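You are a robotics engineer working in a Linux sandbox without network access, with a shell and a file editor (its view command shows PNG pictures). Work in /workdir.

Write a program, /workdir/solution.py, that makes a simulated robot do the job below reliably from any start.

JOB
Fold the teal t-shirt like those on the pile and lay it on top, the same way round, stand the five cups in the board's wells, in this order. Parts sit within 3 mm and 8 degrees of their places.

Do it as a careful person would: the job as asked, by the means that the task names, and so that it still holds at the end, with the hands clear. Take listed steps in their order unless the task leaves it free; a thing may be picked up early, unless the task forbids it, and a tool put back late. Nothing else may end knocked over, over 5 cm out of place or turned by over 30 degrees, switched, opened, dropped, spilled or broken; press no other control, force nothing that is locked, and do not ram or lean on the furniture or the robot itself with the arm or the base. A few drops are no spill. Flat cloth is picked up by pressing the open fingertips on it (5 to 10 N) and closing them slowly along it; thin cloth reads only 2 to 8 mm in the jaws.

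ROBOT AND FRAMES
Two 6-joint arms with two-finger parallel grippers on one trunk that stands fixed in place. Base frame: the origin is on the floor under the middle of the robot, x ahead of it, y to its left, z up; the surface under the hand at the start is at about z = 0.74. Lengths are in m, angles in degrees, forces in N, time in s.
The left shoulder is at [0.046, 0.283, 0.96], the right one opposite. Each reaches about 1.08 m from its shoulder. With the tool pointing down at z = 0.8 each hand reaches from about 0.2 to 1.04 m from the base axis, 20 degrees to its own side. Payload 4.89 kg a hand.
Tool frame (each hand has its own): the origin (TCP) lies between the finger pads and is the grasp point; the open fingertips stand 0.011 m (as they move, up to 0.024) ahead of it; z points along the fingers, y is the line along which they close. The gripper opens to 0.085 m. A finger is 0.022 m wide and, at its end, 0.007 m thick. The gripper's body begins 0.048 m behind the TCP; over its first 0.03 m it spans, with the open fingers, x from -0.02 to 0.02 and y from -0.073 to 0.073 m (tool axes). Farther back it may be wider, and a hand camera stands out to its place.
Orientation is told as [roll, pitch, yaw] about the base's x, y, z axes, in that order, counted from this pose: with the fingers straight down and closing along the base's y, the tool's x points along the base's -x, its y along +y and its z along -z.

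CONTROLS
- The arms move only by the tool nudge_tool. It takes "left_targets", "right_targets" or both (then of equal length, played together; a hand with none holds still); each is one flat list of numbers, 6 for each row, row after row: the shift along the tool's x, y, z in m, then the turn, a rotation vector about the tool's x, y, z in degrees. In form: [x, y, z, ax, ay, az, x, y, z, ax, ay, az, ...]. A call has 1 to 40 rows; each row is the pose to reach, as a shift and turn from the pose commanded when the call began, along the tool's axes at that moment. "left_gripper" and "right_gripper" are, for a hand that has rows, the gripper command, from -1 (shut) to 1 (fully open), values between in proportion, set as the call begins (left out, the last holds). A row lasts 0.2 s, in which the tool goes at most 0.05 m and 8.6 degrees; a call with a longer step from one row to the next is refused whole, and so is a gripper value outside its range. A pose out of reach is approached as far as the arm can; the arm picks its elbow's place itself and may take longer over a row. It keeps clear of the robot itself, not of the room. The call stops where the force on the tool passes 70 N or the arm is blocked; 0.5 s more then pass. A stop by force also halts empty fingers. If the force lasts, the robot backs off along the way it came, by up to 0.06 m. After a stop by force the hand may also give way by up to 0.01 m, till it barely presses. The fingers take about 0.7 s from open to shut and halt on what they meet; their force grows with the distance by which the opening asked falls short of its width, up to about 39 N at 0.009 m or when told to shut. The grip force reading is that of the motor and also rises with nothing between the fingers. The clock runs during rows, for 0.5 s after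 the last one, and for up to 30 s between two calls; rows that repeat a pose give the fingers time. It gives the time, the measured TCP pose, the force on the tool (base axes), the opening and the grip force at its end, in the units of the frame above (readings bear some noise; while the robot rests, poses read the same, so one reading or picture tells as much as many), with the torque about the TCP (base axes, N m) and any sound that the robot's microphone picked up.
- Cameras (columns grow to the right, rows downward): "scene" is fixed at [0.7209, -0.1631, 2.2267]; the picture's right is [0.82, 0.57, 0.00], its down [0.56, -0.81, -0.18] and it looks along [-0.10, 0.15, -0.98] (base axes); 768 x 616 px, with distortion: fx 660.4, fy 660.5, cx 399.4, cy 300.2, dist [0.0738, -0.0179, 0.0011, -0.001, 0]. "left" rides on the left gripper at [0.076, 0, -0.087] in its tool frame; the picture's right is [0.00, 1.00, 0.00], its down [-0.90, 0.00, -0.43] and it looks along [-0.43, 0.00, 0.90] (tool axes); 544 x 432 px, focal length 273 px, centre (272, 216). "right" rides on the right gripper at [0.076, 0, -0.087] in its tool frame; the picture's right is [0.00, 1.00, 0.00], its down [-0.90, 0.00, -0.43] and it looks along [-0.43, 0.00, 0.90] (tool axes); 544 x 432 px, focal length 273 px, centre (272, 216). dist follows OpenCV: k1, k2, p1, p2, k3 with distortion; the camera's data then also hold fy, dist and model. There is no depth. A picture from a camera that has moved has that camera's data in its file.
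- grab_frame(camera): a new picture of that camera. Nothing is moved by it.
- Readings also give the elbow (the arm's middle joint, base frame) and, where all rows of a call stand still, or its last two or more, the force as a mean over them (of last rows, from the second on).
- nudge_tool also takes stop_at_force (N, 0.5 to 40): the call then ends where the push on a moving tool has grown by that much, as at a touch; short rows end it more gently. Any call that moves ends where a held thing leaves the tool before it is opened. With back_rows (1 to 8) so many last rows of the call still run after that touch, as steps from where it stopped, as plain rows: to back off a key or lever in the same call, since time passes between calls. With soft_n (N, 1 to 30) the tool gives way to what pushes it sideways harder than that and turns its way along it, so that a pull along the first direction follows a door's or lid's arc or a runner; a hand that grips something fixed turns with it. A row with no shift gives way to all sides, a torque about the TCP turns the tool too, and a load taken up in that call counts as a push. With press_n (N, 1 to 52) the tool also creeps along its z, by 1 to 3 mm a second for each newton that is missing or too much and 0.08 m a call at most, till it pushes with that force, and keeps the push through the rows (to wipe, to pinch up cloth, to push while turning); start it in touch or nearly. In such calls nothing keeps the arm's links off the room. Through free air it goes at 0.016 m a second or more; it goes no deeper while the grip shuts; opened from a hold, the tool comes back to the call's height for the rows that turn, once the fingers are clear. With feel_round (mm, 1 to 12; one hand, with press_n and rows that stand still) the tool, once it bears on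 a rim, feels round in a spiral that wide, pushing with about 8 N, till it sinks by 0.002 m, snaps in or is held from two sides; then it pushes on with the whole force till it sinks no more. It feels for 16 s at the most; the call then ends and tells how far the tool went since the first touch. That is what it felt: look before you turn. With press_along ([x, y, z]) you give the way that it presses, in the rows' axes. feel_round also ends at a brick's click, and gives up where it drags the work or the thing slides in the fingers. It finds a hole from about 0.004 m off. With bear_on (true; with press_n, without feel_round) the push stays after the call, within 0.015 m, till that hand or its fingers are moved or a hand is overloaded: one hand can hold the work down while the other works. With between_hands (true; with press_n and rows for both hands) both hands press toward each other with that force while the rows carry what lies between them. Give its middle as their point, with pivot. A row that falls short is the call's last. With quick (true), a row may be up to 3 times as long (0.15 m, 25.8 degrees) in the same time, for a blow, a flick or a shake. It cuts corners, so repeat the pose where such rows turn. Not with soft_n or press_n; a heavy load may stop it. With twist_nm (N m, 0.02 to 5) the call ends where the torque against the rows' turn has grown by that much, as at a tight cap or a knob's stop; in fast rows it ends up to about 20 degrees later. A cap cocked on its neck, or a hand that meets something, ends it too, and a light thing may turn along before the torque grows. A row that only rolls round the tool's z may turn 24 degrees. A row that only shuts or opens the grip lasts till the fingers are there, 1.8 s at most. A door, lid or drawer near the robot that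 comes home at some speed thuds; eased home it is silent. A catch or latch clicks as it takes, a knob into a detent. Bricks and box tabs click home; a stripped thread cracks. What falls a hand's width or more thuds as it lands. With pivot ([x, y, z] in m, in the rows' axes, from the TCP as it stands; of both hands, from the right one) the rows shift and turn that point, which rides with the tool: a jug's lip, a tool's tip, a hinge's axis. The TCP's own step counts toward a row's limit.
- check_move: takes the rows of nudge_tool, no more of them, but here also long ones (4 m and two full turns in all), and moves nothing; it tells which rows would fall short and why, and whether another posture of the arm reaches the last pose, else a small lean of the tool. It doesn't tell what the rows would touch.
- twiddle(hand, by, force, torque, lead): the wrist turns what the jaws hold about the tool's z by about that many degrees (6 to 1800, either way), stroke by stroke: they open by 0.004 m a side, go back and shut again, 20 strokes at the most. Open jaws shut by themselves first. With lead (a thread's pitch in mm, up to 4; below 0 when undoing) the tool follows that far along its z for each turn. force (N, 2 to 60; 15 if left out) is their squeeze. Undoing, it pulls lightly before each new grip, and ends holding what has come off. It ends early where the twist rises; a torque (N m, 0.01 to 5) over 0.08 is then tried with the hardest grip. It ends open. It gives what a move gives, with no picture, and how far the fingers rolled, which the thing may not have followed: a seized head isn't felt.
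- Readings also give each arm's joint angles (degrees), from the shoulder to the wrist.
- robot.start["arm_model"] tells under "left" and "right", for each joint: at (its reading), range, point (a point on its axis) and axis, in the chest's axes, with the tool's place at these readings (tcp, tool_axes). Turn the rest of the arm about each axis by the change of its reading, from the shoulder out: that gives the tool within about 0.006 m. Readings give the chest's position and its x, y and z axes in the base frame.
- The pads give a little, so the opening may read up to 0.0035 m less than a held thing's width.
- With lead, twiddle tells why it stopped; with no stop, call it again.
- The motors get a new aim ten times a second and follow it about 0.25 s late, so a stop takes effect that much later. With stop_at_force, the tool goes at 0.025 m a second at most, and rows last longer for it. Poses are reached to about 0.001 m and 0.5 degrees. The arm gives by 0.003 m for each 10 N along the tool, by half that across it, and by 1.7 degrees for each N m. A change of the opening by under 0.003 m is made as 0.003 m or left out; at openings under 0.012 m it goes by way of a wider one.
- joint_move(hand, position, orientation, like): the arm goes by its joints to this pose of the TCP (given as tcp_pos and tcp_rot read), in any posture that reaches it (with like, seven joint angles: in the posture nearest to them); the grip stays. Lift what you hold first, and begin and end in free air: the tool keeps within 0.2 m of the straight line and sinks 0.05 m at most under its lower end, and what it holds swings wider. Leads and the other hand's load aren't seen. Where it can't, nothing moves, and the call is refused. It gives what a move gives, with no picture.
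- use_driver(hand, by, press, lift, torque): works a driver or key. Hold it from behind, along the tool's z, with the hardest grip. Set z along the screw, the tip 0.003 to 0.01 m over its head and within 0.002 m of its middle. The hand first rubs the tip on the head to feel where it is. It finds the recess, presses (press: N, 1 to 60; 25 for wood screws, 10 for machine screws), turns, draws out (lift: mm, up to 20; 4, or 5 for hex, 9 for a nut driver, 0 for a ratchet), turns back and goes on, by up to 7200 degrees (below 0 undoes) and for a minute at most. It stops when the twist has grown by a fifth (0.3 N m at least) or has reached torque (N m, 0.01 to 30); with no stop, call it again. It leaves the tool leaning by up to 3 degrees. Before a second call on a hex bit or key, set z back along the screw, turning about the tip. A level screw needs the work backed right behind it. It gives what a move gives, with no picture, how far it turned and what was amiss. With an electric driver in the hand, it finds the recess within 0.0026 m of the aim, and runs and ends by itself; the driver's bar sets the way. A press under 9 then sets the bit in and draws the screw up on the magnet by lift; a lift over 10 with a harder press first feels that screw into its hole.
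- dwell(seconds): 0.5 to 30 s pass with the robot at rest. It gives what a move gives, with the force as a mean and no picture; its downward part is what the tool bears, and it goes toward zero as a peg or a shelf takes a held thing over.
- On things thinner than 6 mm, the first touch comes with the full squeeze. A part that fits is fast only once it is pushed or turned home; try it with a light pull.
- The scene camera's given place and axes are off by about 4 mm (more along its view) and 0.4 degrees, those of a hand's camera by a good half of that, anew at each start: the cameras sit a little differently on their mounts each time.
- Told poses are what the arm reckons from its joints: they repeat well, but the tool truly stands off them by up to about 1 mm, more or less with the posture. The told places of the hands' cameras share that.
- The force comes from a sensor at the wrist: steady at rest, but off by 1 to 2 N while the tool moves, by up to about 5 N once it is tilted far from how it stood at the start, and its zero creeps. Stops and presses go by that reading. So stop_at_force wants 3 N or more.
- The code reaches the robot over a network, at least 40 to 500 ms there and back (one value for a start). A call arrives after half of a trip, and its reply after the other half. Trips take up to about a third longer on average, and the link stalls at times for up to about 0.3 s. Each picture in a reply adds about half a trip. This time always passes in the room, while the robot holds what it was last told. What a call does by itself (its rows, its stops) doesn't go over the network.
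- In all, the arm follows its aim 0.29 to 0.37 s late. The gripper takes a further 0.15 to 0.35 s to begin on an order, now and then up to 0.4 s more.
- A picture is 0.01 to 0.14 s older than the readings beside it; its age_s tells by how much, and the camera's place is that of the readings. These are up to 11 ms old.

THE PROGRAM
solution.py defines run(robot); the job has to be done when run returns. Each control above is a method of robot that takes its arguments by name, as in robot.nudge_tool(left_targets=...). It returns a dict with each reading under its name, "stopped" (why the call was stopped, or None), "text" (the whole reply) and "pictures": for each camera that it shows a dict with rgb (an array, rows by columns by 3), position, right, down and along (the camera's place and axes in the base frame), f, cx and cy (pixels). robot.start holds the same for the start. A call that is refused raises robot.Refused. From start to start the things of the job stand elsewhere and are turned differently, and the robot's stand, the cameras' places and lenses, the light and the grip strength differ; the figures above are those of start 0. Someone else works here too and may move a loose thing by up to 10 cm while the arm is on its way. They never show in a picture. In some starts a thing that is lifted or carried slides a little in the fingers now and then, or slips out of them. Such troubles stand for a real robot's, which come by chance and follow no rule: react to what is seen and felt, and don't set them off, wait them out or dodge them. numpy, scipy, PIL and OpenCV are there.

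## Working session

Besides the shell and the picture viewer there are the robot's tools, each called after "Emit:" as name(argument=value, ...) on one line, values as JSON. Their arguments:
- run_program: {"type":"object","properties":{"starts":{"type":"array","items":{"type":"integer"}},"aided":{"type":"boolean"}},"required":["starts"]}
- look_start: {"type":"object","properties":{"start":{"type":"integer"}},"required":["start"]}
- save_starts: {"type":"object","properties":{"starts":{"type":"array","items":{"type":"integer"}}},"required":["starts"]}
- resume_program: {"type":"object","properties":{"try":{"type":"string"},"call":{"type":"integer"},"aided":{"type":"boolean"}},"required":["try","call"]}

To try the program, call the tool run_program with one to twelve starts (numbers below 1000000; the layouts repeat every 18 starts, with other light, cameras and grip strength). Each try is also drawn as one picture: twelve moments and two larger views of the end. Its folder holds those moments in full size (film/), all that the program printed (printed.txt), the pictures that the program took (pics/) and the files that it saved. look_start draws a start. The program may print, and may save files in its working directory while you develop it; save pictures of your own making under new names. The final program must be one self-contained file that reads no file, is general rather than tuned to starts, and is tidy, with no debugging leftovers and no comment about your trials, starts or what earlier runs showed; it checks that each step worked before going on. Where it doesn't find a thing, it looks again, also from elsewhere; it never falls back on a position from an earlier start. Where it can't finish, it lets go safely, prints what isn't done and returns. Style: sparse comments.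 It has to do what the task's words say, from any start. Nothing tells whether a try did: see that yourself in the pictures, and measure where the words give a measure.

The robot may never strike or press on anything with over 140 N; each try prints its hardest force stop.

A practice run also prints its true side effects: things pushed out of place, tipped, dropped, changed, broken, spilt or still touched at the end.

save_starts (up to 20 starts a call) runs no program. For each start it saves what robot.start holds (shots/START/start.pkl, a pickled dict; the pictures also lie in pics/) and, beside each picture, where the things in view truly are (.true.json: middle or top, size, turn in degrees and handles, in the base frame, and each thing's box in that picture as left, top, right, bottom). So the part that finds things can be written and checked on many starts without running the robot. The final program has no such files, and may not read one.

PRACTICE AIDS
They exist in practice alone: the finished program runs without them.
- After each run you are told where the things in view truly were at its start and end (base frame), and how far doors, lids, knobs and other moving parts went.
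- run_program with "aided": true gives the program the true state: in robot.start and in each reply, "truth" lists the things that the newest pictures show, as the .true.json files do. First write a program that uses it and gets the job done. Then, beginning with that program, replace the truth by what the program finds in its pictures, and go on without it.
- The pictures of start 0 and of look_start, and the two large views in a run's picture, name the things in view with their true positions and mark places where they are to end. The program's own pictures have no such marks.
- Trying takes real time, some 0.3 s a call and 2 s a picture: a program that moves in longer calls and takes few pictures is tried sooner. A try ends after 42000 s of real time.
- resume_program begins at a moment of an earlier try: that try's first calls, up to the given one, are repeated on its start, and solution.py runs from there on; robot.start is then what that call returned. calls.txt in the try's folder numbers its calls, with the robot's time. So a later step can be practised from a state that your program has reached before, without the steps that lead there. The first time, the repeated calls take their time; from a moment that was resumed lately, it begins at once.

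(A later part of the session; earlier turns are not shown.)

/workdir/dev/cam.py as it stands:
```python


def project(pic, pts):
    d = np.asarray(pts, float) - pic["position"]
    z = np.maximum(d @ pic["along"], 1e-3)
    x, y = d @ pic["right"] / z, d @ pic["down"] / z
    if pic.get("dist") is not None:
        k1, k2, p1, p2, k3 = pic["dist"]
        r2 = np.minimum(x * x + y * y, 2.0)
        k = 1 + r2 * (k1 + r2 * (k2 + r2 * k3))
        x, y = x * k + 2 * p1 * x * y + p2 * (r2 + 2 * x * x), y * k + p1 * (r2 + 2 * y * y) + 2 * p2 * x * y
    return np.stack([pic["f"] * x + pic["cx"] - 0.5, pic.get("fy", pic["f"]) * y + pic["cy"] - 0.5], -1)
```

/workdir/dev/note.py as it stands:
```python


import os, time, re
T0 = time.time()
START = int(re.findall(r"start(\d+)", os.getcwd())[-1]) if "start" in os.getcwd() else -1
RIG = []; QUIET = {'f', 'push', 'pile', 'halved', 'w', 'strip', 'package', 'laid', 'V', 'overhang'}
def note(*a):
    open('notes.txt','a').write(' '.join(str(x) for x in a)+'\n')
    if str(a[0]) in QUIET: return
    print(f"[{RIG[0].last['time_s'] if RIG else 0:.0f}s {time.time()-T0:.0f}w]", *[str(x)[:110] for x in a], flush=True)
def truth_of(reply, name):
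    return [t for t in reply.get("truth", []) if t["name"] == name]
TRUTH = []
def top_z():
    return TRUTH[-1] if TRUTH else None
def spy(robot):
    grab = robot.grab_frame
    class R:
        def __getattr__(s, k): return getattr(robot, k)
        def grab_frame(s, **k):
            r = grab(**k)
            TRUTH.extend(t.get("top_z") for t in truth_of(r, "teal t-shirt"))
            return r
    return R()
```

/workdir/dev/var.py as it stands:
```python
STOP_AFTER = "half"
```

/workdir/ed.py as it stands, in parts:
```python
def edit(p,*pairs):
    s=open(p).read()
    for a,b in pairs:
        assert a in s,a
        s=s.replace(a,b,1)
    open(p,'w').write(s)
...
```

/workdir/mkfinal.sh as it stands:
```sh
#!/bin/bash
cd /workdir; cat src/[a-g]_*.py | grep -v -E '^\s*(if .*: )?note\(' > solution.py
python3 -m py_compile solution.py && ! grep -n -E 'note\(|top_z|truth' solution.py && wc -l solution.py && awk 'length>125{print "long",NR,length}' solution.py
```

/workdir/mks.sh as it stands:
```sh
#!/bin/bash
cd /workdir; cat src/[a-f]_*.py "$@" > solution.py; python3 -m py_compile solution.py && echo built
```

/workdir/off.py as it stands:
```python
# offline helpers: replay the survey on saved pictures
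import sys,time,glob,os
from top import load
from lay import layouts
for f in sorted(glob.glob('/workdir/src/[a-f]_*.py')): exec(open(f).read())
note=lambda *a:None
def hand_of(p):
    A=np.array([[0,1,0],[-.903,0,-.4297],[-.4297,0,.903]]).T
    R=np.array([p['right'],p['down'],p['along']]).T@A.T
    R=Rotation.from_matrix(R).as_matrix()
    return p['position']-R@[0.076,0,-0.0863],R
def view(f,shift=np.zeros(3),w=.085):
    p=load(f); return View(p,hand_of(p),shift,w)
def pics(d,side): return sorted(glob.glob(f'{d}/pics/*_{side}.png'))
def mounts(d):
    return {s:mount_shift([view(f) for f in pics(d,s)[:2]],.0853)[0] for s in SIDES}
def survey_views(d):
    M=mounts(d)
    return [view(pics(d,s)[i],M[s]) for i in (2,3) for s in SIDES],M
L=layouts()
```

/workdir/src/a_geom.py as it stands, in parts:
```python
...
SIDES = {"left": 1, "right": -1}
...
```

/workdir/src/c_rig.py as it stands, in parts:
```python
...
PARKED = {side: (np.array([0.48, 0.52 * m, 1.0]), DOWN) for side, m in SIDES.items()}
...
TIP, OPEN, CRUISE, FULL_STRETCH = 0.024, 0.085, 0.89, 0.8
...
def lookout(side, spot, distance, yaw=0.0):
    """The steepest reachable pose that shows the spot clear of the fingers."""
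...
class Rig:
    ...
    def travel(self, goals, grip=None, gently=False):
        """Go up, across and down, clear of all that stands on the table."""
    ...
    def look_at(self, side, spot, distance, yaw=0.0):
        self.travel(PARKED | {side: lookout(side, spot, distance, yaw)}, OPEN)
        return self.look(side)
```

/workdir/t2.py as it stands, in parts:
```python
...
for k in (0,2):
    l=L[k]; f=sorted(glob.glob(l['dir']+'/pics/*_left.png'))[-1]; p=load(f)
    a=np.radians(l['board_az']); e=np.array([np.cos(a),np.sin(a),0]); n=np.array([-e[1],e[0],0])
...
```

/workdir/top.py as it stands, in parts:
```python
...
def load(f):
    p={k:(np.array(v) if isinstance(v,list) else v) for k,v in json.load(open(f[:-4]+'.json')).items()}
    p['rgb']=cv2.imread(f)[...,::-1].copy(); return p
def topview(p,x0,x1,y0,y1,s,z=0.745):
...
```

```bash
cd /workdir && python3 - <<'EOF'
from ed import edit, between
edit("src/c_rig.py",
('''        self.travel(PARKED | {side: lookout(side, spot, distance, yaw)}, OPEN)
''','''        goals = PARKED | {side: lookout(side, spot, distance, yaw)}
        if self.travel(goals, OPEN):
            for hand in sorted(SIDES, key=lambda hand: hand == side):
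                self.travel({hand: goals[hand]}, OPEN, gently=True)
'''))
EOF
./mks.sh dev/note.py dev/t_full.py dev/var.py
```

```text
built
```

Emit:
run_program(starts=[331,349,318,335,325,323,322,334], aided=true)

```text
start 331: the program ran to its end; ended at 159 s after 103 calls; force stops 0; side effects: none; picture: runs/041_start331/film.png
truly, at the start (base frame, m): teal t-shirt middle [0.834, 0.1, 0.742], its own corners (two of the hem, then the upper outer ends) [[1.066, 0.266, 0.742], [1.065, -0.067, 0.742], [0.719, -0.153, 0.743], [0.719, 0.352, 0.743]], the middle of its top edge [0.631, 0.1, 0.742], 100% lying open; prize board middle [0.853, 0.529, 0.75], turned 69.0 degrees; prize cup middle [0.701, -0.217, 0.771], turned -168.0 degrees; prize cup middle [0.623, -0.328, 0.771], turned -61.0 degrees; prize cup middle [0.726, -0.307, 0.771], turned -147.0 degrees; prize cup middle [0.68, -0.151, 0.771], turned 133.0 degrees; prize cup middle [0.646, -0.216, 0.771], turned -173.0 degrees; folded teal t-shirt middle [0.928, -0.238, 0.771], turned -89.0 degrees; folded teal t-shirt middle [0.923, -0.244, 0.75], turned -91.0 degrees
truly, at the end (base frame, m): teal t-shirt middle [0.795, 0.109, 0.753], its own corners (two of the hem, then the upper outer ends) [[0.858, 0.134, 0.75], [0.855, 0.087, 0.753], [0.823, 0.1, 0.762], [0.853, 0.147, 0.765]], the middle of its top edge [0.916, 0.109, 0.743], 27% lying open; prize board middle [0.853, 0.529, 0.75], turned 69.0 degrees; prize cup middle [0.701, -0.217, 0.771], turned -168.0 degrees; prize cup middle [0.623, -0.328, 0.771], turned -61.0 degrees; prize cup middle [0.726, -0.307, 0.771], turned -147.0 degrees; prize cup middle [0.684, -0.374, 0.771], turned 133.0 degrees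; prize cup middle [0.646, -0.216, 0.771], turned -173.0 degrees
[23s 37w] high carry

start 349: the program ran to its end; ended at 178 s after 103 calls; force stops 0; side effects: none; picture: runs/041_start349/film.png
truly, at the start (base frame, m): teal t-shirt middle [0.834, 0.1, 0.742], its own corners (two of the hem, then the upper outer ends) [[1.066, 0.266, 0.742], [1.065, -0.067, 0.742], [0.719, -0.153, 0.743], [0.719, 0.352, 0.743]], the middle of its top edge [0.631, 0.1, 0.742], 100% lying open; prize board middle [0.853, 0.529, 0.75], turned 69.0 degrees; prize cup middle [0.701, -0.217, 0.771], turned -168.0 degrees; prize cup middle [0.623, -0.328, 0.771], turned -61.0 degrees; prize cup middle [0.726, -0.307, 0.771], turned -147.0 degrees; prize cup middle [0.68, -0.151, 0.771], turned 133.0 degrees; prize cup middle [0.646, -0.216, 0.771], turned -173.0 degrees; folded teal t-shirt middle [0.928, -0.238, 0.771], turned -89.0 degrees; folded teal t-shirt middle [0.923, -0.244, 0.75], turned -91.0 degrees
truly, at the end (base frame, m): teal t-shirt middle [0.797, 0.117, 0.754], its own corners (two of the hem, then the upper outer ends) [[0.863, 0.139, 0.749], [0.859, 0.078, 0.75], [0.831, 0.128, 0.753], [0.863, 0.165, 0.761]], the middle of its top edge [0.92, 0.105, 0.742], 29% lying open; prize board middle [0.853, 0.529, 0.75], turned 69.0 degrees; prize cup middle [0.701, -0.217, 0.771], turned -168.0 degrees; prize cup middle [0.623, -0.328, 0.771], turned -61.0 degrees; prize cup middle [0.726, -0.307, 0.771], turned -147.0 degrees; prize cup middle [0.685, -0.375, 0.771], turned 133.0 degrees; prize cup middle [0.646, -0.216, 0.771], turned -173.0 degrees
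[26s 34w] high carry

start 318: the program ran to its end; ended at 133 s after 88 calls; force stops 0; side effects: none; picture: runs/041_start318/film.png
truly, at the start (base frame, m): teal t-shirt middle [0.834, 0.05, 0.742], its own corners (two of the hem, then the upper outer ends) [[1.066, 0.216, 0.742], [1.065, -0.117, 0.742], [0.719, -0.203, 0.743], [0.719, 0.302, 0.743]], the middle of its top edge [0.631, 0.05, 0.742], 100% lying open; prize board middle [0.77, 0.452, 0.75], turned 106.0 degrees; prize cup middle [0.622, -0.333, 0.771], turned -151.0 degrees; prize cup middle [0.635, -0.404, 0.771], turned -166.0 degrees; prize cup middle [0.701, -0.475, 0.771], turned 112.0 degrees; prize cup middle [0.678, -0.303, 0.771], turned 93.0 degrees; prize cup middle [0.641, -0.218, 0.771], turned 16.0 degrees; folded teal t-shirt middle [0.887, -0.34, 0.771], turned -98.0 degrees; folded teal t-shirt middle [0.881, -0.345, 0.75], turned -100.0 degrees
truly, at the end (base frame, m): teal t-shirt middle [0.79, 0.063, 0.754], its own corners (two of the hem, then the upper outer ends) [[0.858, 0.082, 0.75], [0.851, 0.009, 0.751], [0.832, 0.058, 0.756], [0.833, 0.124, 0.767]], the middle of its top edge [0.912, 0.067, 0.742], 28% lying open; prize board middle [0.77, 0.452, 0.75], turned 106.0 degrees; prize cup middle [0.622, -0.333, 0.771], turned -151.0 degrees; prize cup middle [0.635, -0.404, 0.771], turned -166.0 degrees; prize cup middle [0.701, -0.475, 0.771], turned 112.0 degrees; prize cup middle [0.678, -0.303, 0.771], turned 93.0 degrees; prize cup middle [0.641, -0.218, 0.771], turned 16.0 degrees

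start 335: the program ran to its end; ended at 172 s after 102 calls; force stops 0; side effects: none; picture: runs/041_start335/film.png
truly, at the start (base frame, m): teal t-shirt middle [0.784, 0.15, 0.742], its own corners (two of the hem, then the upper outer ends) [[1.016, 0.316, 0.742], [1.015, -0.017, 0.742], [0.669, -0.103, 0.743], [0.669, 0.402, 0.743]], the middle of its top edge [0.581, 0.15, 0.742], 100% lying open; prize board middle [0.865, 0.461, 0.75], turned -93.0 degrees; prize cup middle [0.612, -0.347, 0.771], turned 14.0 degrees; prize cup middle [0.659, -0.251, 0.771], turned 86.0 degrees; prize cup middle [0.623, -0.085, 0.771], turned -12.0 degrees; prize cup middle [0.671, -0.383, 0.771], turned -135.0 degrees; prize cup middle [0.568, -0.124, 0.771], turned -5.0 degrees; folded teal t-shirt middle [0.823, -0.224, 0.771], turned -90.0 degrees; folded teal t-shirt middle [0.818, -0.23, 0.75], turned -93.0 degrees
truly, at the end (base frame, m): teal t-shirt middle [0.813, 0.166, 0.754], its own corners (two of the hem, then the upper outer ends) [[0.863, 0.227, 0.749], [0.857, 0.152, 0.749], [0.858, 0.16, 0.758], [0.84, 0.224, 0.767]], the middle of its top edge [0.933, 0.184, 0.747], 31% lying open; prize board middle [0.865, 0.461, 0.75], turned -93.0 degrees; prize cup middle [0.612, -0.347, 0.771], turned 14.0 degrees; prize cup middle [0.659, -0.251, 0.771], turned 86.0 degrees; prize cup middle [0.639, -0.164, 0.771], turned -10.0 degrees; prize cup middle [0.671, -0.383, 0.771], turned -135.0 degrees; prize cup middle [0.568, -0.124, 0.771], turned -5.0 degrees

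start 325: the program ran to its end; ended at 174 s after 99 calls; force stops 0; side effects: none; picture: runs/041_start325/film.png
truly, at the start (base frame, m): teal t-shirt middle [0.684, 0.0, 0.742], its own corners (two of the hem, then the upper outer ends) [[0.915, 0.167, 0.742], [0.915, -0.166, 0.742], [0.569, -0.252, 0.743], [0.569, 0.252, 0.743]], the middle of its top edge [0.481, 0.0, 0.742], 100% lying open; prize board middle [0.714, 0.391, 0.75], turned -142.0 degrees; prize cup middle [0.494, -0.275, 0.771], turned -140.0 degrees; prize cup middle [0.628, -0.385, 0.771], turned 145.0 degrees; prize cup middle [0.54, -0.357, 0.771], turned -99.0 degrees; prize cup middle [0.583, -0.543, 0.771], turned -109.0 degrees; prize cup middle [0.547, -0.48, 0.771], turned -103.0 degrees; folded teal t-shirt middle [0.807, -0.363, 0.771], turned -77.0 degrees; folded teal t-shirt middle [0.803, -0.37, 0.75], turned -79.0 degrees
truly, at the end (base frame, m): teal t-shirt middle [0.793, 0.007, 0.753], its own corners (two of the hem, then the upper outer ends) [[0.858, 0.029, 0.749], [0.862, -0.028, 0.749], [0.831, -0.015, 0.763], [0.846, 0.066, 0.759]], the middle of its top edge [0.912, 0.026, 0.742], 28% lying open; prize board middle [0.714, 0.391, 0.75], turned -142.0 degrees; prize cup middle [0.494, -0.275, 0.771], turned -140.0 degrees; prize cup middle [0.628, -0.385, 0.771], turned 145.0 degrees; prize cup middle [0.54, -0.357, 0.771], turned -99.0 degrees; prize cup middle [0.583, -0.543, 0.771], turned -109.0 degrees; prize cup middle [0.547, -0.48, 0.771], turned -103.0 degrees; folded teal t-shirt middle [0.807, -0.363, 0.771], turned -77.0 degrees; folded teal t-shirt middle [0.803, -0.37, 0.75], turned -79.0 degrees
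[28s 176w] MISSED [0.0003] [7.0]
[69s 698w] MISSED [0.0003] [8.8]

start 323: the program ran to its end; ended at 141 s after 79 calls; force stops 0; side effects: none; picture: runs/041_start323/film.png
truly, at the start (base frame, m): teal t-shirt middle [0.679, -0.026, 0.742], its own corners (two of the hem, then the upper outer ends) [[0.911, 0.139, 0.742], [0.91, -0.194, 0.742], [0.563, -0.278, 0.743], [0.565, 0.227, 0.743]], the middle of its top edge [0.476, -0.025, 0.742], 100% lying open; prize board middle [0.585, 0.278, 0.75], turned -83.0 degrees; prize cup middle [0.613, -0.532, 0.771], turned 125.0 degrees; prize cup middle [0.616, -0.341, 0.771], turned 124.0 degrees; prize cup middle [0.515, -0.282, 0.771], turned -70.0 degrees; prize cup middle [0.482, -0.542, 0.771], turned -41.0 degrees; prize cup middle [0.507, -0.446, 0.771], turned -126.0 degrees; folded teal t-shirt middle [0.81, -0.391, 0.771], turned -81.0 degrees; folded teal t-shirt middle [0.805, -0.398, 0.75], turned -84.0 degrees
truly, at the end (base frame, m): teal t-shirt middle [0.79, -0.014, 0.754], its own corners (two of the hem, then the upper outer ends) [[0.854, 0.015, 0.752], [0.856, -0.035, 0.748], [0.843, -0.054, 0.76], [0.815, 0.007, 0.772]], the middle of its top edge [0.874, -0.033, 0.773], 26% lying open; prize board middle [0.585, 0.278, 0.75], turned -83.0 degrees; prize cup middle [0.613, -0.532, 0.771], turned 125.0 degrees; prize cup middle [0.616, -0.341, 0.771], turned 124.0 degrees; prize cup middle [0.515, -0.282, 0.771], turned -70.0 degrees; prize cup middle [0.482, -0.542, 0.771], turned -41.0 degrees; prize cup middle [0.507, -0.446, 0.771], turned -126.0 degrees; folded teal t-shirt middle [0.81, -0.391, 0.771], turned -81.0 degrees; folded teal t-shirt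 middle [0.805, -0.398, 0.75], turned -84.0 degrees

start 322: the program ran to its end; ended at 125 s after 79 calls; force stops 0; side effects: none; picture: runs/041_start322/film.png
truly, at the start (base frame, m): teal t-shirt middle [0.734, 0.0, 0.742], its own corners (two of the hem, then the upper outer ends) [[0.966, 0.166, 0.742], [0.965, -0.167, 0.742], [0.619, -0.253, 0.743], [0.619, 0.252, 0.743]], the middle of its top edge [0.531, 0.0, 0.742], 100% lying open; prize board middle [0.732, 0.436, 0.75], turned 20.0 degrees; prize cup middle [0.708, -0.485, 0.771], turned -41.0 degrees; prize cup middle [0.52, -0.38, 0.771], turned 165.0 degrees; prize cup middle [0.525, -0.31, 0.771], turned 110.0 degrees; prize cup middle [0.574, -0.416, 0.771], turned 143.0 degrees; prize cup middle [0.654, -0.303, 0.771], turned 30.0 degrees; folded teal t-shirt middle [0.847, -0.281, 0.771], turned -86.0 degrees; folded teal t-shirt middle [0.842, -0.288, 0.75], turned -88.0 degrees
truly, at the end (base frame, m): teal t-shirt middle [0.794, 0.014, 0.754], its own corners (two of the hem, then the upper outer ends) [[0.856, 0.022, 0.749], [0.856, -0.014, 0.749], [0.863, -0.024, 0.756], [0.845, 0.078, 0.763]], the middle of its top edge [0.89, 0.016, 0.766], 26% lying open; prize board middle [0.732, 0.436, 0.75], turned 20.0 degrees; prize cup middle [0.708, -0.485, 0.771], turned -41.0 degrees; prize cup middle [0.52, -0.38, 0.771], turned 165.0 degrees; prize cup middle [0.525, -0.31, 0.771], turned 110.0 degrees; prize cup middle [0.574, -0.416, 0.771], turned 143.0 degrees; prize cup middle [0.654, -0.303, 0.771], turned 30.0 degrees

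start 334: the program ran to its end; ended at 172 s after 105 calls; force stops 0; side effects: none; picture: runs/041_start334/film.png
truly, at the start (base frame, m): teal t-shirt middle [0.834, 0.0, 0.742], its own corners (two of the hem, then the upper outer ends) [[1.065, 0.167, 0.742], [1.065, -0.166, 0.742], [0.719, -0.252, 0.743], [0.719, 0.252, 0.743]], the middle of its top edge [0.631, 0.0, 0.742], 100% lying open; prize board middle [0.74, 0.323, 0.75], turned 80.0 degrees; prize cup middle [0.667, -0.425, 0.771], turned 104.0 degrees; prize cup middle [0.791, -0.259, 0.771], turned 129.0 degrees; prize cup middle [0.756, -0.326, 0.771], turned -58.0 degrees; prize cup middle [0.731, -0.393, 0.771], turned 120.0 degrees; prize cup middle [0.703, -0.533, 0.771], turned 61.0 degrees
truly, at the end (base frame, m): teal t-shirt middle [0.78, 0.043, 0.754], its own corners (two of the hem, then the upper outer ends) [[0.853, 0.104, 0.749], [0.852, 0.048, 0.753], [0.835, -0.006, 0.754], [0.816, 0.082, 0.771]], the middle of its top edge [0.892, 0.051, 0.742], 27% lying open; prize board middle [0.74, 0.323, 0.75], turned 80.0 degrees; prize cup middle [0.667, -0.425, 0.771], turned 104.0 degrees; prize cup middle [0.669, -0.315, 0.771], turned 130.0 degrees; prize cup middle [0.756, -0.326, 0.771], turned -58.0 degrees; prize cup middle [0.731, -0.393, 0.771], turned 120.0 degrees; prize cup middle [0.703, -0.533, 0.771], turned 61.0 degrees
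```

```bash
cd /workdir && cat > rep3.py <<'EOF'
# usage: rep3.py dirs... -> v/m.jpg : first fold, strip, package top views (two runs a row)
import sys,glob,os,numpy as np,cv2
from top import load,topview
cells=[]; H=280
for d in sys.argv[1:]:
    fs=sorted(glob.glob(d+'/pics/*_left.png')); P=[(f,load(f)) for f in fs]
    def aim(p):
        a=p['along']-0.257*p['down']; return p['position']+a*(0.75-p['position'][2])/a[2]
    big=[(f,p) for f,p in P if p['position'][2]>1.0 and int(f.split('/')[-1][:3])>11 and np.linalg.norm(aim(p)-p['position'])>.555][-3:]
    ims=[]
    for k,(f,p) in enumerate(big):
        c=aim(p)
        im=topview(p,c[0]-.23,c[0]+.27,c[1]-(.2,.13)[k],c[1]+.13,H/.5,z=.75) if k<2 else topview(p,.66,.96,c[1]-.14,c[1]+.14,H/.3,z=.755)
        ims.append(cv2.resize(im,(im.shape[1],H)))
    row=np.hstack(ims); cv2.putText(row,d.split('/')[-1],(30,14),0,.5,(255,0,0),1); cells.append(cv2.resize(row,(590,H)))
if len(cells)%2: cells.append(cells[0]*0)
cv2.imwrite('v/m.jpg',np.vstack([np.hstack(cells[i:i+2]) for i in range(0,len(cells),2)]),[1,88])
EOF
for d in runs/041_*; do echo -n "${d: -3} "; grep -E "^(w|strip|LOST|MISSED|halved)" $d/notes.txt | cut -c1-90 | tr '\n' ';'; echo; done; python3 rep3.py runs/041_*
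```

```text
318 w 1 [[0.33, 0.248], [0.324, 0.25]] 0.764;w 1 [[0.25, 0.247], [0.244, 0.249]] 0.768;w -1 [[0.25, 0.158], [0.244, 0.172]] 0.768;w -1 [[0.168, 0.158], [0.162, 0.172]] 0.777;strip [0.582 0.062 2.059] 0.436 0.174 0.777;halved [0.0039, 0.0031] None;strip [0.691 0.053 5.884] 0.233 0.197 0.777;
322 w 1 [[0.326, 0.242], [0.33, 0.251]] 0.764;w 1 [[0.25, 0.242], [0.248, 0.251]] 0.766;w -1 [[0.25, 0.158], [0.248, 0.172]] 0.766;w -1 [[0.169, 0.158], [0.168, 0.172]] 0.777;strip [0.526 0.01  1.277] 0.44 0.176 0.777;halved [0.0025, 0.004] None;strip [0.689 0.006 4.198] 0.235 0.191 0.775;
323 w 1 [[0.322, 0.236], [0.324, 0.25]] 0.769;w 1 [[0.24, 0.235], [0.244, 0.249]] 0.769;w -1 [[0.24, 0.158], [0.244, 0.172]] 0.769;w -1 [[0.168, 0.158], [0.172, 0.172]] 0.775;strip [ 0.473 -0.004 -1.913] 0.433 0.178 0.775;halved [0.004, 0.004] None;strip [ 0.692 -0.015  2.36 ] 0.214 0.183 0.786;
325 MISSED [0.0003] [7.0];MISSED [0.0003] [8.8];w 1 [[0.31, 0.234], [0.324, 0.251]] 0.765;w 1 [[0.236, 0.233], [0.247, 0.25]] 0.768;w -1 [[0.236, 0.158], [0.247, 0.172]] 0.768;w -1 [[0.174, 0.158], [0.174, 0.172]] 0.767;strip [ 0.474 -0.005  2.853] 0.43 0.182 0.767;halved [0.0032, 0.0049] None;strip [ 6.920e-01 -1.000e-03  4.341e+00] 0.221 0.187 0.776;
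331 w 1 [[0.326, 0.243], [0.324, 0.251]] 0.766;w 1 [[0.25, 0.242], [0.246, 0.25]] 0.769;w -1 [[0.25, 0.158], [0.246, 0.172]] 0.769;w -1 [[0.176, 0.158], [0.17, 0.172]] 0.769;strip [0.577 0.112 0.591] 0.433 0.179 0.769;halved [0.0027, 0.0037] None;strip [0.691 0.105 1.723] 0.226 0.183 0.777;
334 w 1 [[0.334, 0.248], [0.324, 0.253]] 0.779;w 1 [[0.25, 0.247], [0.26, 0.251]] 0.772;w -1 [[0.25, 0.158], [0.26, 0.172]] 0.772;w -1 [[0.168, 0.158], [0.168, 0.172]] 0.776;strip [0.575 0.019 4.179] 0.435 0.174 0.776;halved [0.0028, 0.0036] None;strip [0.683 0.039 1.308] 0.213 0.192 0.781;
335 w 1 [[0.304, 0.229], [0.32, 0.252]] 0.775;w 1 [[0.234, 0.228], [0.266, 0.251]] 0.77;w -1 [[0.234, 0.158], [0.266, 0.172]] 0.77;w -1 [[0.17, 0.158], [0.186, 0.172]] 0.771;strip [0.537 0.158 2.525] 0.427 0.187 0.771;halved [0.0043, 0.0043] None;strip [0.709 0.169 2.03 ] 0.241 0.192 0.782;
349 w 1 [[0.33, 0.253], [0.324, 0.25]] 0.774;w 1 [[0.26, 0.253], [0.252, 0.248]] 0.774;w -1 [[0.26, 0.158], [0.252, 0.172]] 0.774;w -1 [[0.174, 0.158], [0.166, 0.172]] 0.777;strip [ 0.582  0.124 -1.438] 0.433 0.179 0.777;halved [0.002, 0.0036] None;strip [0.695 0.117 1.433] 0.224 0.189 0.778;
```

View /workdir/v/m.jpg

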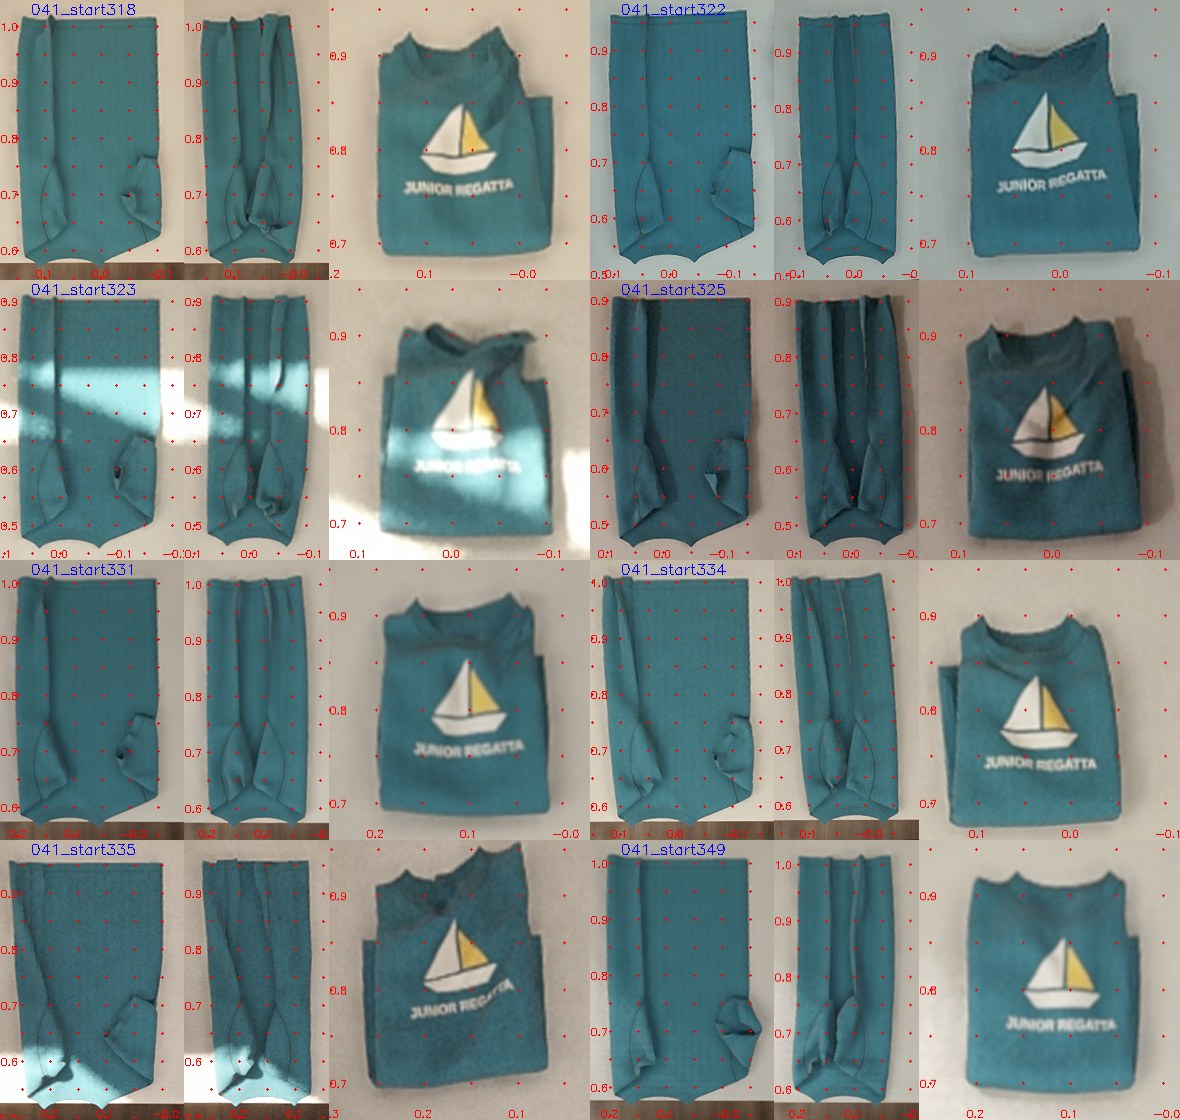

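```bash
cd /workdir && cat > rep4.py <<'EOF'
# usage: rep4.py dirs... -> v/m.jpg : package top views
import sys,glob,os,numpy as np,cv2
from top import load,topview
cells=[]; H=220
for d in sys.argv[1:]:
    fs=sorted(glob.glob(d+'/pics/*_left.png')); P=[(f,load(f)) for f in fs]
    def aim(p):
        a=p['along']-0.257*p['down']; return p['position']+a*(0.75-p['position'][2])/a[2]
    f,p=[(f,p) for f,p in P if p['position'][2]>1.0 and int(f.split('/')[-1][:3])>11 and np.linalg.norm(aim(p)-p['position'])>.555][-1]
    c=aim(p); im=cv2.resize(topview(p,.66,.96,c[1]-.13,c[1]+.13,H/.3,z=.755),(190,H))
    cv2.putText(im,d.split('/')[-1],(30,14),0,.5,(255,0,0),1); cells.append(im)
while len(cells)%7: cells.append(cells[0]*0)
cv2.imwrite('v/m.jpg',np.vstack([np.hstack(cells[i:i+7]) for i in range(0,len(cells),7)]),[1,88])
EOF
python3 rep4.py runs/039_* runs/040_start{313,318,319,320,324,335}
```

```text
(no output)
```

View /workdir/v/m.jpg

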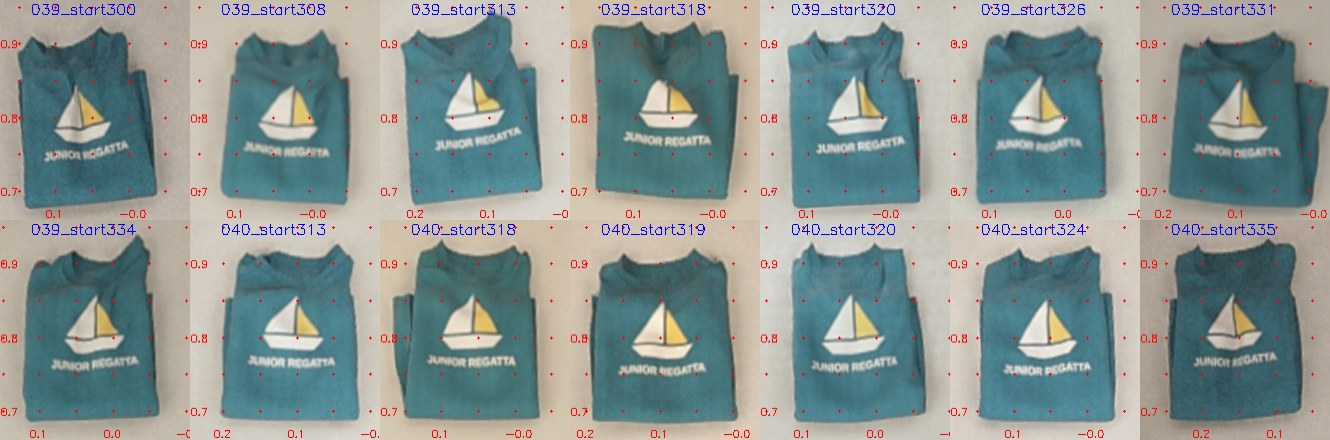

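```bash
cd /workdir && ./mkfinal.sh && cp solution.py keep/final_c.py
```

```text
1282 solution.py
```

Emit:
run_program(starts=[353,354,355,356,357,358,360,362,363,364,365,367])

```text
start 353: the program ran to its end; ended at 805 s after 404 calls; force stops 0; side effects: none; picture: runs/042_start353/film.png
truly, at the start (base frame, m): teal t-shirt middle [0.784, 0.15, 0.742], its own corners (two of the hem, then the upper outer ends) [[1.016, 0.316, 0.742], [1.015, -0.017, 0.742], [0.669, -0.103, 0.743], [0.669, 0.402, 0.743]], the middle of its top edge [0.581, 0.15, 0.742], 100% lying open; prize board middle [0.865, 0.461, 0.75], turned -93.0 degrees; prize cup middle [0.612, -0.347, 0.771], turned 14.0 degrees; prize cup middle [0.659, -0.251, 0.771], turned 86.0 degrees; prize cup middle [0.623, -0.085, 0.771], turned -12.0 degrees; prize cup middle [0.671, -0.383, 0.771], turned -135.0 degrees; prize cup middle [0.568, -0.124, 0.771], turned -5.0 degrees; folded teal t-shirt middle [0.823, -0.224, 0.771], turned -90.0 degrees; folded teal t-shirt middle [0.818, -0.23, 0.75], turned -93.0 degrees
truly, at the end (base frame, m): teal t-shirt middle [0.809, -0.218, 0.796], its own corners (two of the hem, then the upper outer ends) [[0.878, -0.183, 0.79], [0.878, -0.246, 0.791], [0.825, -0.24, 0.813], [0.883, -0.165, 0.806]], the middle of its top edge [0.918, -0.224, 0.783], 28% lying open; prize board middle [0.866, 0.462, 0.75], turned -93.0 degrees; prize cup middle [0.815, 0.465, 0.785], turned -3.0 degrees; prize cup middle [0.866, 0.462, 0.785], turned -2.0 degrees; prize cup middle [0.919, 0.46, 0.785], turned -3.0 degrees; prize cup middle [0.762, 0.468, 0.785], turned 176.0 degrees; prize cup middle [0.969, 0.456, 0.785],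 turned -3.0 degrees

start 354: the program ran to its end; ended at 536 s after 304 calls; force stops 0; side effects: none; picture: runs/042_start354/film.png
truly, at the start (base frame, m): teal t-shirt middle [0.834, 0.05, 0.742], its own corners (two of the hem, then the upper outer ends) [[1.066, 0.216, 0.742], [1.065, -0.117, 0.742], [0.719, -0.203, 0.743], [0.719, 0.302, 0.743]], the middle of its top edge [0.631, 0.05, 0.742], 100% lying open; prize board middle [0.77, 0.452, 0.75], turned 106.0 degrees; prize cup middle [0.622, -0.333, 0.771], turned -151.0 degrees; prize cup middle [0.635, -0.404, 0.771], turned -166.0 degrees; prize cup middle [0.701, -0.475, 0.771], turned 112.0 degrees; prize cup middle [0.678, -0.303, 0.771], turned 93.0 degrees; prize cup middle [0.641, -0.218, 0.771], turned 16.0 degrees; folded teal t-shirt middle [0.887, -0.34, 0.771], turned -98.0 degrees; folded teal t-shirt middle [0.881, -0.345, 0.75], turned -100.0 degrees
truly, at the end (base frame, m): teal t-shirt middle [0.865, -0.338, 0.796], its own corners (two of the hem, then the upper outer ends) [[0.943, -0.332, 0.803], [0.932, -0.358, 0.788], [0.912, -0.396, 0.807], [0.933, -0.28, 0.806]], the middle of its top edge [0.971, -0.33, 0.784], 27% lying open; prize board middle [0.77, 0.452, 0.75], turned 106.0 degrees; prize cup middle [0.72, 0.439, 0.785], turned -165.0 degrees; prize cup middle [0.67, 0.424, 0.785], turned -165.0 degrees; prize cup middle [0.771, 0.453, 0.785], turned 106.0 degrees; prize cup middle [0.82, 0.467, 0.785], turned 107.0 degrees; prize cup middle [0.871, 0.482, 0.785], turned 16.0 degrees

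start 355: the program ran to its end; ended at 528 s after 278 calls; force stops 0; side effects: none; picture: runs/042_start355/film.png
truly, at the start (base frame, m): teal t-shirt middle [0.734, 0.1, 0.742], its own corners (two of the hem, then the upper outer ends) [[0.966, 0.266, 0.742], [0.965, -0.067, 0.742], [0.619, -0.153, 0.743], [0.619, 0.352, 0.743]], the middle of its top edge [0.531, 0.1, 0.742], 100% lying open; prize board middle [0.792, 0.492, 0.75], turned -137.0 degrees; prize cup middle [0.549, -0.14, 0.771], turned 135.0 degrees; prize cup middle [0.624, -0.285, 0.771], turned -11.0 degrees; prize cup middle [0.563, -0.453, 0.771], turned 107.0 degrees; prize cup middle [0.513, -0.382, 0.771], turned -13.0 degrees; prize cup middle [0.531, -0.299, 0.771], turned -127.0 degrees; folded teal t-shirt middle [0.806, -0.279, 0.771], turned -64.0 degrees; folded teal t-shirt middle [0.803, -0.287, 0.75], turned -67.0 degrees
truly, at the end (base frame, m): teal t-shirt middle [0.796, -0.284, 0.794], its own corners (two of the hem, then the upper outer ends) [[0.863, -0.253, 0.798], [0.886, -0.277, 0.79], [0.883, -0.298, 0.801], [0.82, -0.258, 0.795]], the middle of its top edge [0.89, -0.231, 0.783], 29% lying open; prize board middle [0.793, 0.492, 0.75], turned -137.0 degrees; prize cup middle [0.864, 0.417, 0.785], turned 134.0 degrees; prize cup middle [0.828, 0.455, 0.785], turned -47.0 degrees; prize cup middle [0.721, 0.568, 0.785], turned 43.0 degrees; prize cup middle [0.793, 0.492, 0.785], turned -47.0 degrees; prize cup middle [0.757, 0.529, 0.785], turned -136.0 degrees

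start 356: the program ran to its end; ended at 734 s after 387 calls; force stops 0; side effects: prize pile was pushed out of place; picture: runs/042_start356/film.png
truly, at the start (base frame, m): teal t-shirt middle [0.834, -0.05, 0.742], its own corners (two of the hem, then the upper outer ends) [[1.066, 0.116, 0.742], [1.065, -0.217, 0.742], [0.719, -0.303, 0.743], [0.719, 0.202, 0.743]], the middle of its top edge [0.631, -0.05, 0.742], 100% lying open; prize board middle [0.825, 0.417, 0.75], turned -136.0 degrees; prize cup middle [0.609, -0.536, 0.771], turned -117.0 degrees; prize cup middle [0.635, -0.357, 0.771], turned -172.0 degrees; prize cup middle [0.751, -0.486, 0.771], turned -144.0 degrees; prize cup middle [0.669, -0.548, 0.771], turned -170.0 degrees; prize cup middle [0.712, -0.405, 0.771], turned -97.0 degrees; folded teal t-shirt middle [0.948, -0.406, 0.771], turned -109.0 degrees; folded teal t-shirt middle [0.941, -0.41, 0.75], turned -111.0 degrees
truly, at the end (base frame, m): teal t-shirt middle [0.873, -0.387, 0.791], its own corners (two of the hem, then the upper outer ends) [[0.945, -0.392, 0.798], [0.924, -0.454, 0.792], [0.936, -0.419, 0.8], [0.988, -0.324, 0.783]], the middle of its top edge [0.983, -0.436, 0.783], 32% lying open; prize board middle [0.824, 0.418, 0.75], turned -136.0 degrees; prize cup middle [0.824, 0.417, 0.785], turned -135.0 degrees; prize cup middle [0.897, 0.343, 0.785], turned 134.0 degrees; prize cup middle [0.787, 0.455, 0.785], turned 134.0 degrees; prize cup middle [0.861, 0.381, 0.785], turned 135.0 degrees; prize cup middle [0.751, 0.492, 0.785], turned -46.0 degrees
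The pile is not back in its place.

start 357: the program ran to its end; ended at 649 s after 345 calls; force stops 0; side effects: none; picture: runs/042_start357/film.png
truly, at the start (base frame, m): teal t-shirt middle [0.784, 0.0, 0.742], its own corners (two of the hem, then the upper outer ends) [[1.015, 0.167, 0.742], [1.015, -0.166, 0.742], [0.669, -0.252, 0.743], [0.669, 0.252, 0.743]], the middle of its top edge [0.581, 0.0, 0.742], 100% lying open; prize board middle [0.721, 0.438, 0.75], turned -148.0 degrees; prize cup middle [0.58, -0.315, 0.771], turned 79.0 degrees; prize cup middle [0.677, -0.311, 0.771], turned -143.0 degrees; prize cup middle [0.578, -0.396, 0.771], turned -75.0 degrees; prize cup middle [0.657, -0.463, 0.771], turned -136.0 degrees; prize cup middle [0.585, -0.471, 0.771], turned -57.0 degrees
truly, at the end (base frame, m): teal t-shirt middle [0.882, -0.374, 0.796], its own corners (two of the hem, then the upper outer ends) [[0.935, -0.3, 0.799], [0.952, -0.366, 0.801], [0.908, -0.371, 0.797], [0.925, -0.309, 0.811]], the middle of its top edge [0.976, -0.315, 0.783], 29% lying open; prize board middle [0.721, 0.438, 0.75], turned -147.0 degrees; prize cup middle [0.664, 0.526, 0.785], turned 32.0 degrees; prize cup middle [0.777, 0.35, 0.785], turned 122.0 degrees; prize cup middle [0.692, 0.482, 0.785], turned -148.0 degrees; prize cup middle [0.721, 0.439, 0.785], turned 122.0 degrees; prize cup middle [0.749, 0.395, 0.785], turned -148.0 degrees

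start 358: the program ran to its end; ended at 470 s after 305 calls; force stops 0; side effects: none; picture: runs/042_start358/film.png
truly, at the start (base frame, m): teal t-shirt middle [0.734, 0.0, 0.742], its own corners (two of the hem, then the upper outer ends) [[0.966, 0.166, 0.742], [0.965, -0.167, 0.742], [0.619, -0.253, 0.743], [0.619, 0.252, 0.743]], the middle of its top edge [0.531, 0.0, 0.742], 100% lying open; prize board middle [0.732, 0.436, 0.75], turned 20.0 degrees; prize cup middle [0.708, -0.485, 0.771], turned -41.0 degrees; prize cup middle [0.52, -0.38, 0.771], turned 165.0 degrees; prize cup middle [0.525, -0.31, 0.771], turned 110.0 degrees; prize cup middle [0.574, -0.416, 0.771], turned 143.0 degrees; prize cup middle [0.654, -0.303, 0.771], turned 30.0 degrees; folded teal t-shirt middle [0.847, -0.281, 0.771], turned -86.0 degrees; folded teal t-shirt middle [0.842, -0.288, 0.75], turned -88.0 degrees
truly, at the end (base frame, m): teal t-shirt middle [0.826, -0.286, 0.793], its own corners (two of the hem, then the upper outer ends) [[0.916, -0.267, 0.791], [0.911, -0.302, 0.792], [0.88, -0.335, 0.799], [0.827, -0.248, 0.801]], the middle of its top edge [0.934, -0.257, 0.785], 32% lying open; prize board middle [0.732, 0.436, 0.75], turned 20.0 degrees; prize cup middle [0.731, 0.436, 0.785], turned -70.0 degrees; prize cup middle [0.697, 0.534, 0.785], turned 109.0 degrees; prize cup middle [0.714, 0.485, 0.785], turned 19.0 degrees; prize cup middle [0.75, 0.387, 0.785], turned 110.0 degrees; prize cup middle [0.767, 0.338, 0.785], turned -72.0 degrees

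start 360: the program ran to its end; ended at 452 s after 278 calls; force stops 0; side effects: none; picture: runs/042_start360/film.png
truly, at the start (base frame, m): teal t-shirt middle [0.734, 0.05, 0.742], its own corners (two of the hem, then the upper outer ends) [[0.966, 0.216, 0.742], [0.965, -0.117, 0.742], [0.619, -0.203, 0.743], [0.619, 0.302, 0.743]], the middle of its top edge [0.531, 0.05, 0.742], 100% lying open; prize board middle [0.689, 0.433, 0.75], turned -73.0 degrees; prize cup middle [0.635, -0.308, 0.771], turned -105.0 degrees; prize cup middle [0.553, -0.217, 0.771], turned 48.0 degrees; prize cup middle [0.674, -0.387, 0.771], turned 13.0 degrees; prize cup middle [0.52, -0.391, 0.771], turned -89.0 degrees; prize cup middle [0.644, -0.486, 0.771], turned -74.0 degrees; folded teal t-shirt middle [0.87, -0.241, 0.771], turned -78.0 degrees
truly, at the end (base frame, m): teal t-shirt middle [0.851, -0.24, 0.795], its own corners (two of the hem, then the upper outer ends) [[0.9, -0.209, 0.795], [0.913, -0.254, 0.796], [0.919, -0.233, 0.807], [0.911, -0.198, 0.812]], the middle of its top edge [0.969, -0.237, 0.783], 29% lying open; prize board middle [0.689, 0.433, 0.75], turned -73.0 degrees; prize cup middle [0.69, 0.433, 0.785], turned -73.0 degrees; prize cup middle [0.789, 0.464, 0.785], turned 107.0 degrees; prize cup middle [0.59, 0.403, 0.785], turned 18.0 degrees; prize cup middle [0.739, 0.449, 0.785], turned -74.0 degrees; prize cup middle [0.64, 0.418, 0.785], turned -73.0 degrees

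start 362: the program ran to its end; ended at 763 s after 371 calls; force stops 0; side effects: none; picture: runs/042_start362/film.png
truly, at the start (base frame, m): teal t-shirt middle [0.834, 0.0, 0.742], its own corners (two of the hem, then the upper outer ends) [[1.066, 0.166, 0.742], [1.065, -0.167, 0.742], [0.719, -0.253, 0.743], [0.719, 0.252, 0.743]], the middle of its top edge [0.631, 0.0, 0.742], 100% lying open; prize board middle [0.794, 0.436, 0.75], turned 35.0 degrees; prize cup middle [0.636, -0.365, 0.771], turned -117.0 degrees; prize cup middle [0.726, -0.456, 0.771], turned 159.0 degrees; prize cup middle [0.778, -0.526, 0.771], turned -95.0 degrees; prize cup middle [0.811, -0.323, 0.771], turned -117.0 degrees; prize cup middle [0.849, -0.201, 0.771], turned 105.0 degrees
truly, at the end (base frame, m): teal t-shirt middle [0.955, -0.364, 0.794], its own corners (two of the hem, then the upper outer ends) [[1.024, -0.312, 0.789], [1.041, -0.39, 0.792], [1.019, -0.439, 0.807], [1.01, -0.31, 0.803]], the middle of its top edge [1.066, -0.343, 0.783], 31% lying open; prize board middle [0.794, 0.436, 0.75], turned 35.0 degrees; prize cup middle [0.765, 0.48, 0.785], turned -146.0 degrees; prize cup middle [0.735, 0.522, 0.785], turned 124.0 degrees; prize cup middle [0.823, 0.394, 0.785], turned -145.0 degrees; prize cup middle [0.794, 0.437, 0.785], turned -146.0 degrees; prize cup middle [0.854, 0.351, 0.785], turned 35.0 degrees

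start 363: the program ran to its end; ended at 565 s after 287 calls; force stops 0; side effects: none; picture: runs/042_start363/film.png
truly, at the start (base frame, m): teal t-shirt middle [0.734, 0.05, 0.742], its own corners (two of the hem, then the upper outer ends) [[0.966, 0.216, 0.742], [0.965, -0.117, 0.742], [0.619, -0.203, 0.743], [0.619, 0.302, 0.743]], the middle of its top edge [0.531, 0.05, 0.742], 100% lying open; prize board middle [0.67, 0.46, 0.75], turned -150.0 degrees; prize cup middle [0.523, -0.281, 0.771], turned -171.0 degrees; prize cup middle [0.642, -0.251, 0.771], turned -22.0 degrees; prize cup middle [0.58, -0.388, 0.771], turned 98.0 degrees; prize cup middle [0.588, -0.26, 0.771], turned -173.0 degrees; prize cup middle [0.615, -0.503, 0.771], turned 32.0 degrees; folded teal t-shirt middle [0.817, -0.274, 0.771], turned -89.0 degrees; folded teal t-shirt middle [0.812, -0.28, 0.75], turned -92.0 degrees
truly, at the end (base frame, m): teal t-shirt middle [0.801, -0.27, 0.797], its own corners (two of the hem, then the upper outer ends) [[0.88, -0.235, 0.809], [0.872, -0.314, 0.8], [0.85, -0.308, 0.809], [0.857, -0.229, 0.808]], the middle of its top edge [0.906, -0.261, 0.786], 28% lying open; prize board middle [0.67, 0.46, 0.75], turned -150.0 degrees; prize cup middle [0.695, 0.414, 0.785], turned 120.0 degrees; prize cup middle [0.67, 0.461, 0.785], turned -60.0 degrees; prize cup middle [0.643, 0.506, 0.785], turned 30.0 degrees; prize cup middle [0.72, 0.37, 0.785], turned 119.0 degrees; prize cup middle [0.618, 0.551, 0.785], turned -60.0 degrees

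start 364: the program ran to its end; ended at 655 s after 380 calls; force stops 0; side effects: none; picture: runs/042_start364/film.png
truly, at the start (base frame, m): teal t-shirt middle [0.684, 0.15, 0.742], its own corners (two of the hem, then the upper outer ends) [[0.916, 0.316, 0.742], [0.915, -0.017, 0.742], [0.569, -0.103, 0.743], [0.569, 0.402, 0.743]], the middle of its top edge [0.481, 0.15, 0.742], 100% lying open; prize board middle [0.753, 0.46, 0.75], turned -82.0 degrees; prize cup middle [0.516, -0.112, 0.771], turned -128.0 degrees; prize cup middle [0.579, -0.151, 0.771], turned -104.0 degrees; prize cup middle [0.476, -0.253, 0.771], turned 55.0 degrees; prize cup middle [0.527, -0.358, 0.771], turned -125.0 degrees; prize cup middle [0.468, -0.182, 0.771], turned 82.0 degrees; folded teal t-shirt middle [0.803, -0.157, 0.771], turned -90.0 degrees; folded teal t-shirt middle [0.797, -0.163, 0.75], turned -93.0 degrees
truly, at the end (base frame, m): teal t-shirt middle [0.784, -0.154, 0.797], its own corners (two of the hem, then the upper outer ends) [[0.865, -0.154, 0.798], [0.839, -0.2, 0.792], [0.829, -0.171, 0.813], [0.825, -0.078, 0.81]], the middle of its top edge [0.89, -0.145, 0.783], 28% lying open; prize board middle [0.753, 0.46, 0.75], turned -82.0 degrees; prize cup middle [0.805, 0.468, 0.785], turned -82.0 degrees; prize cup middle [0.855, 0.475, 0.785], turned -82.0 degrees; prize cup middle [0.702, 0.453, 0.785], turned -171.0 degrees; prize cup middle [0.649, 0.446, 0.785], turned 8.0 degrees; prize cup middle [0.754, 0.461, 0.785], turned 7.0 degrees

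start 365: the program ran to its end; ended at 456 s after 253 calls; force stops 0; side effects: none; picture: runs/042_start365/film.png
truly, at the start (base frame, m): teal t-shirt middle [0.684, 0.05, 0.742], its own corners (two of the hem, then the upper outer ends) [[0.916, 0.216, 0.742], [0.915, -0.117, 0.742], [0.569, -0.203, 0.743], [0.569, 0.302, 0.743]], the middle of its top edge [0.481, 0.05, 0.742], 100% lying open; prize board middle [0.749, 0.432, 0.75], turned -172.0 degrees; prize cup middle [0.672, -0.459, 0.771], turned -148.0 degrees; prize cup middle [0.494, -0.184, 0.771], turned -74.0 degrees; prize cup middle [0.643, -0.239, 0.771], turned 59.0 degrees; prize cup middle [0.578, -0.373, 0.771], turned -13.0 degrees; prize cup middle [0.55, -0.438, 0.771], turned 40.0 degrees; folded teal t-shirt middle [0.822, -0.303, 0.771], turned -98.0 degrees; folded teal t-shirt middle [0.815, -0.308, 0.75], turned -100.0 degrees
truly, at the end (base frame, m): teal t-shirt middle [0.804, -0.299, 0.798], its own corners (two of the hem, then the upper outer ends) [[0.871, -0.277, 0.802], [0.864, -0.342, 0.784], [0.868, -0.307, 0.807], [0.862, -0.261, 0.812]], the middle of its top edge [0.912, -0.335, 0.783], 28% lying open; prize board middle [0.749, 0.432, 0.75], turned -172.0 degrees; prize cup middle [0.749, 0.432, 0.785], turned 98.0 degrees; prize cup middle [0.763, 0.33, 0.785], turned -172.0 degrees; prize cup middle [0.757, 0.381, 0.785], turned 8.0 degrees; prize cup middle [0.734, 0.535, 0.785], turned -82.0 degrees; prize cup middle [0.742, 0.482, 0.785], turned -82.0 degrees

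start 367: the program ran to its end; ended at 609 s after 399 calls; force stops 0; side effects: none; picture: runs/042_start367/film.png
truly, at the start (base frame, m): teal t-shirt middle [0.834, 0.1, 0.742], its own corners (two of the hem, then the upper outer ends) [[1.066, 0.266, 0.742], [1.065, -0.067, 0.742], [0.719, -0.153, 0.743], [0.719, 0.352, 0.743]], the middle of its top edge [0.631, 0.1, 0.742], 100% lying open; prize board middle [0.853, 0.529, 0.75], turned 69.0 degrees; prize cup middle [0.701, -0.217, 0.771], turned -168.0 degrees; prize cup middle [0.623, -0.328, 0.771], turned -61.0 degrees; prize cup middle [0.726, -0.307, 0.771], turned -147.0 degrees; prize cup middle [0.68, -0.151, 0.771], turned 133.0 degrees; prize cup middle [0.646, -0.216, 0.771], turned -173.0 degrees
truly, at the end (base frame, m): teal t-shirt middle [0.908, -0.244, 0.797], its own corners (two of the hem, then the upper outer ends) [[0.993, -0.195, 0.791], [0.96, -0.287, 0.8], [0.978, -0.254, 0.784], [0.954, -0.199, 0.819]], the middle of its top edge [1.022, -0.241, 0.783], 32% lying open; prize board middle [0.853, 0.529, 0.75], turned 69.0 degrees; prize cup middle [0.701, -0.217, 0.771], turned -168.0 degrees; prize cup middle [0.623, -0.328, 0.771], turned -61.0 degrees; prize cup middle [0.747, -0.42, 0.771], turned -147.0 degrees; prize cup middle [0.685, -0.374, 0.771], turned 135.0 degrees; prize cup middle [0.646, -0.216, 0.771], turned -173.0 degrees
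Stopped, as not every well holds a cup. Not done: standing the cups in the wells.
```

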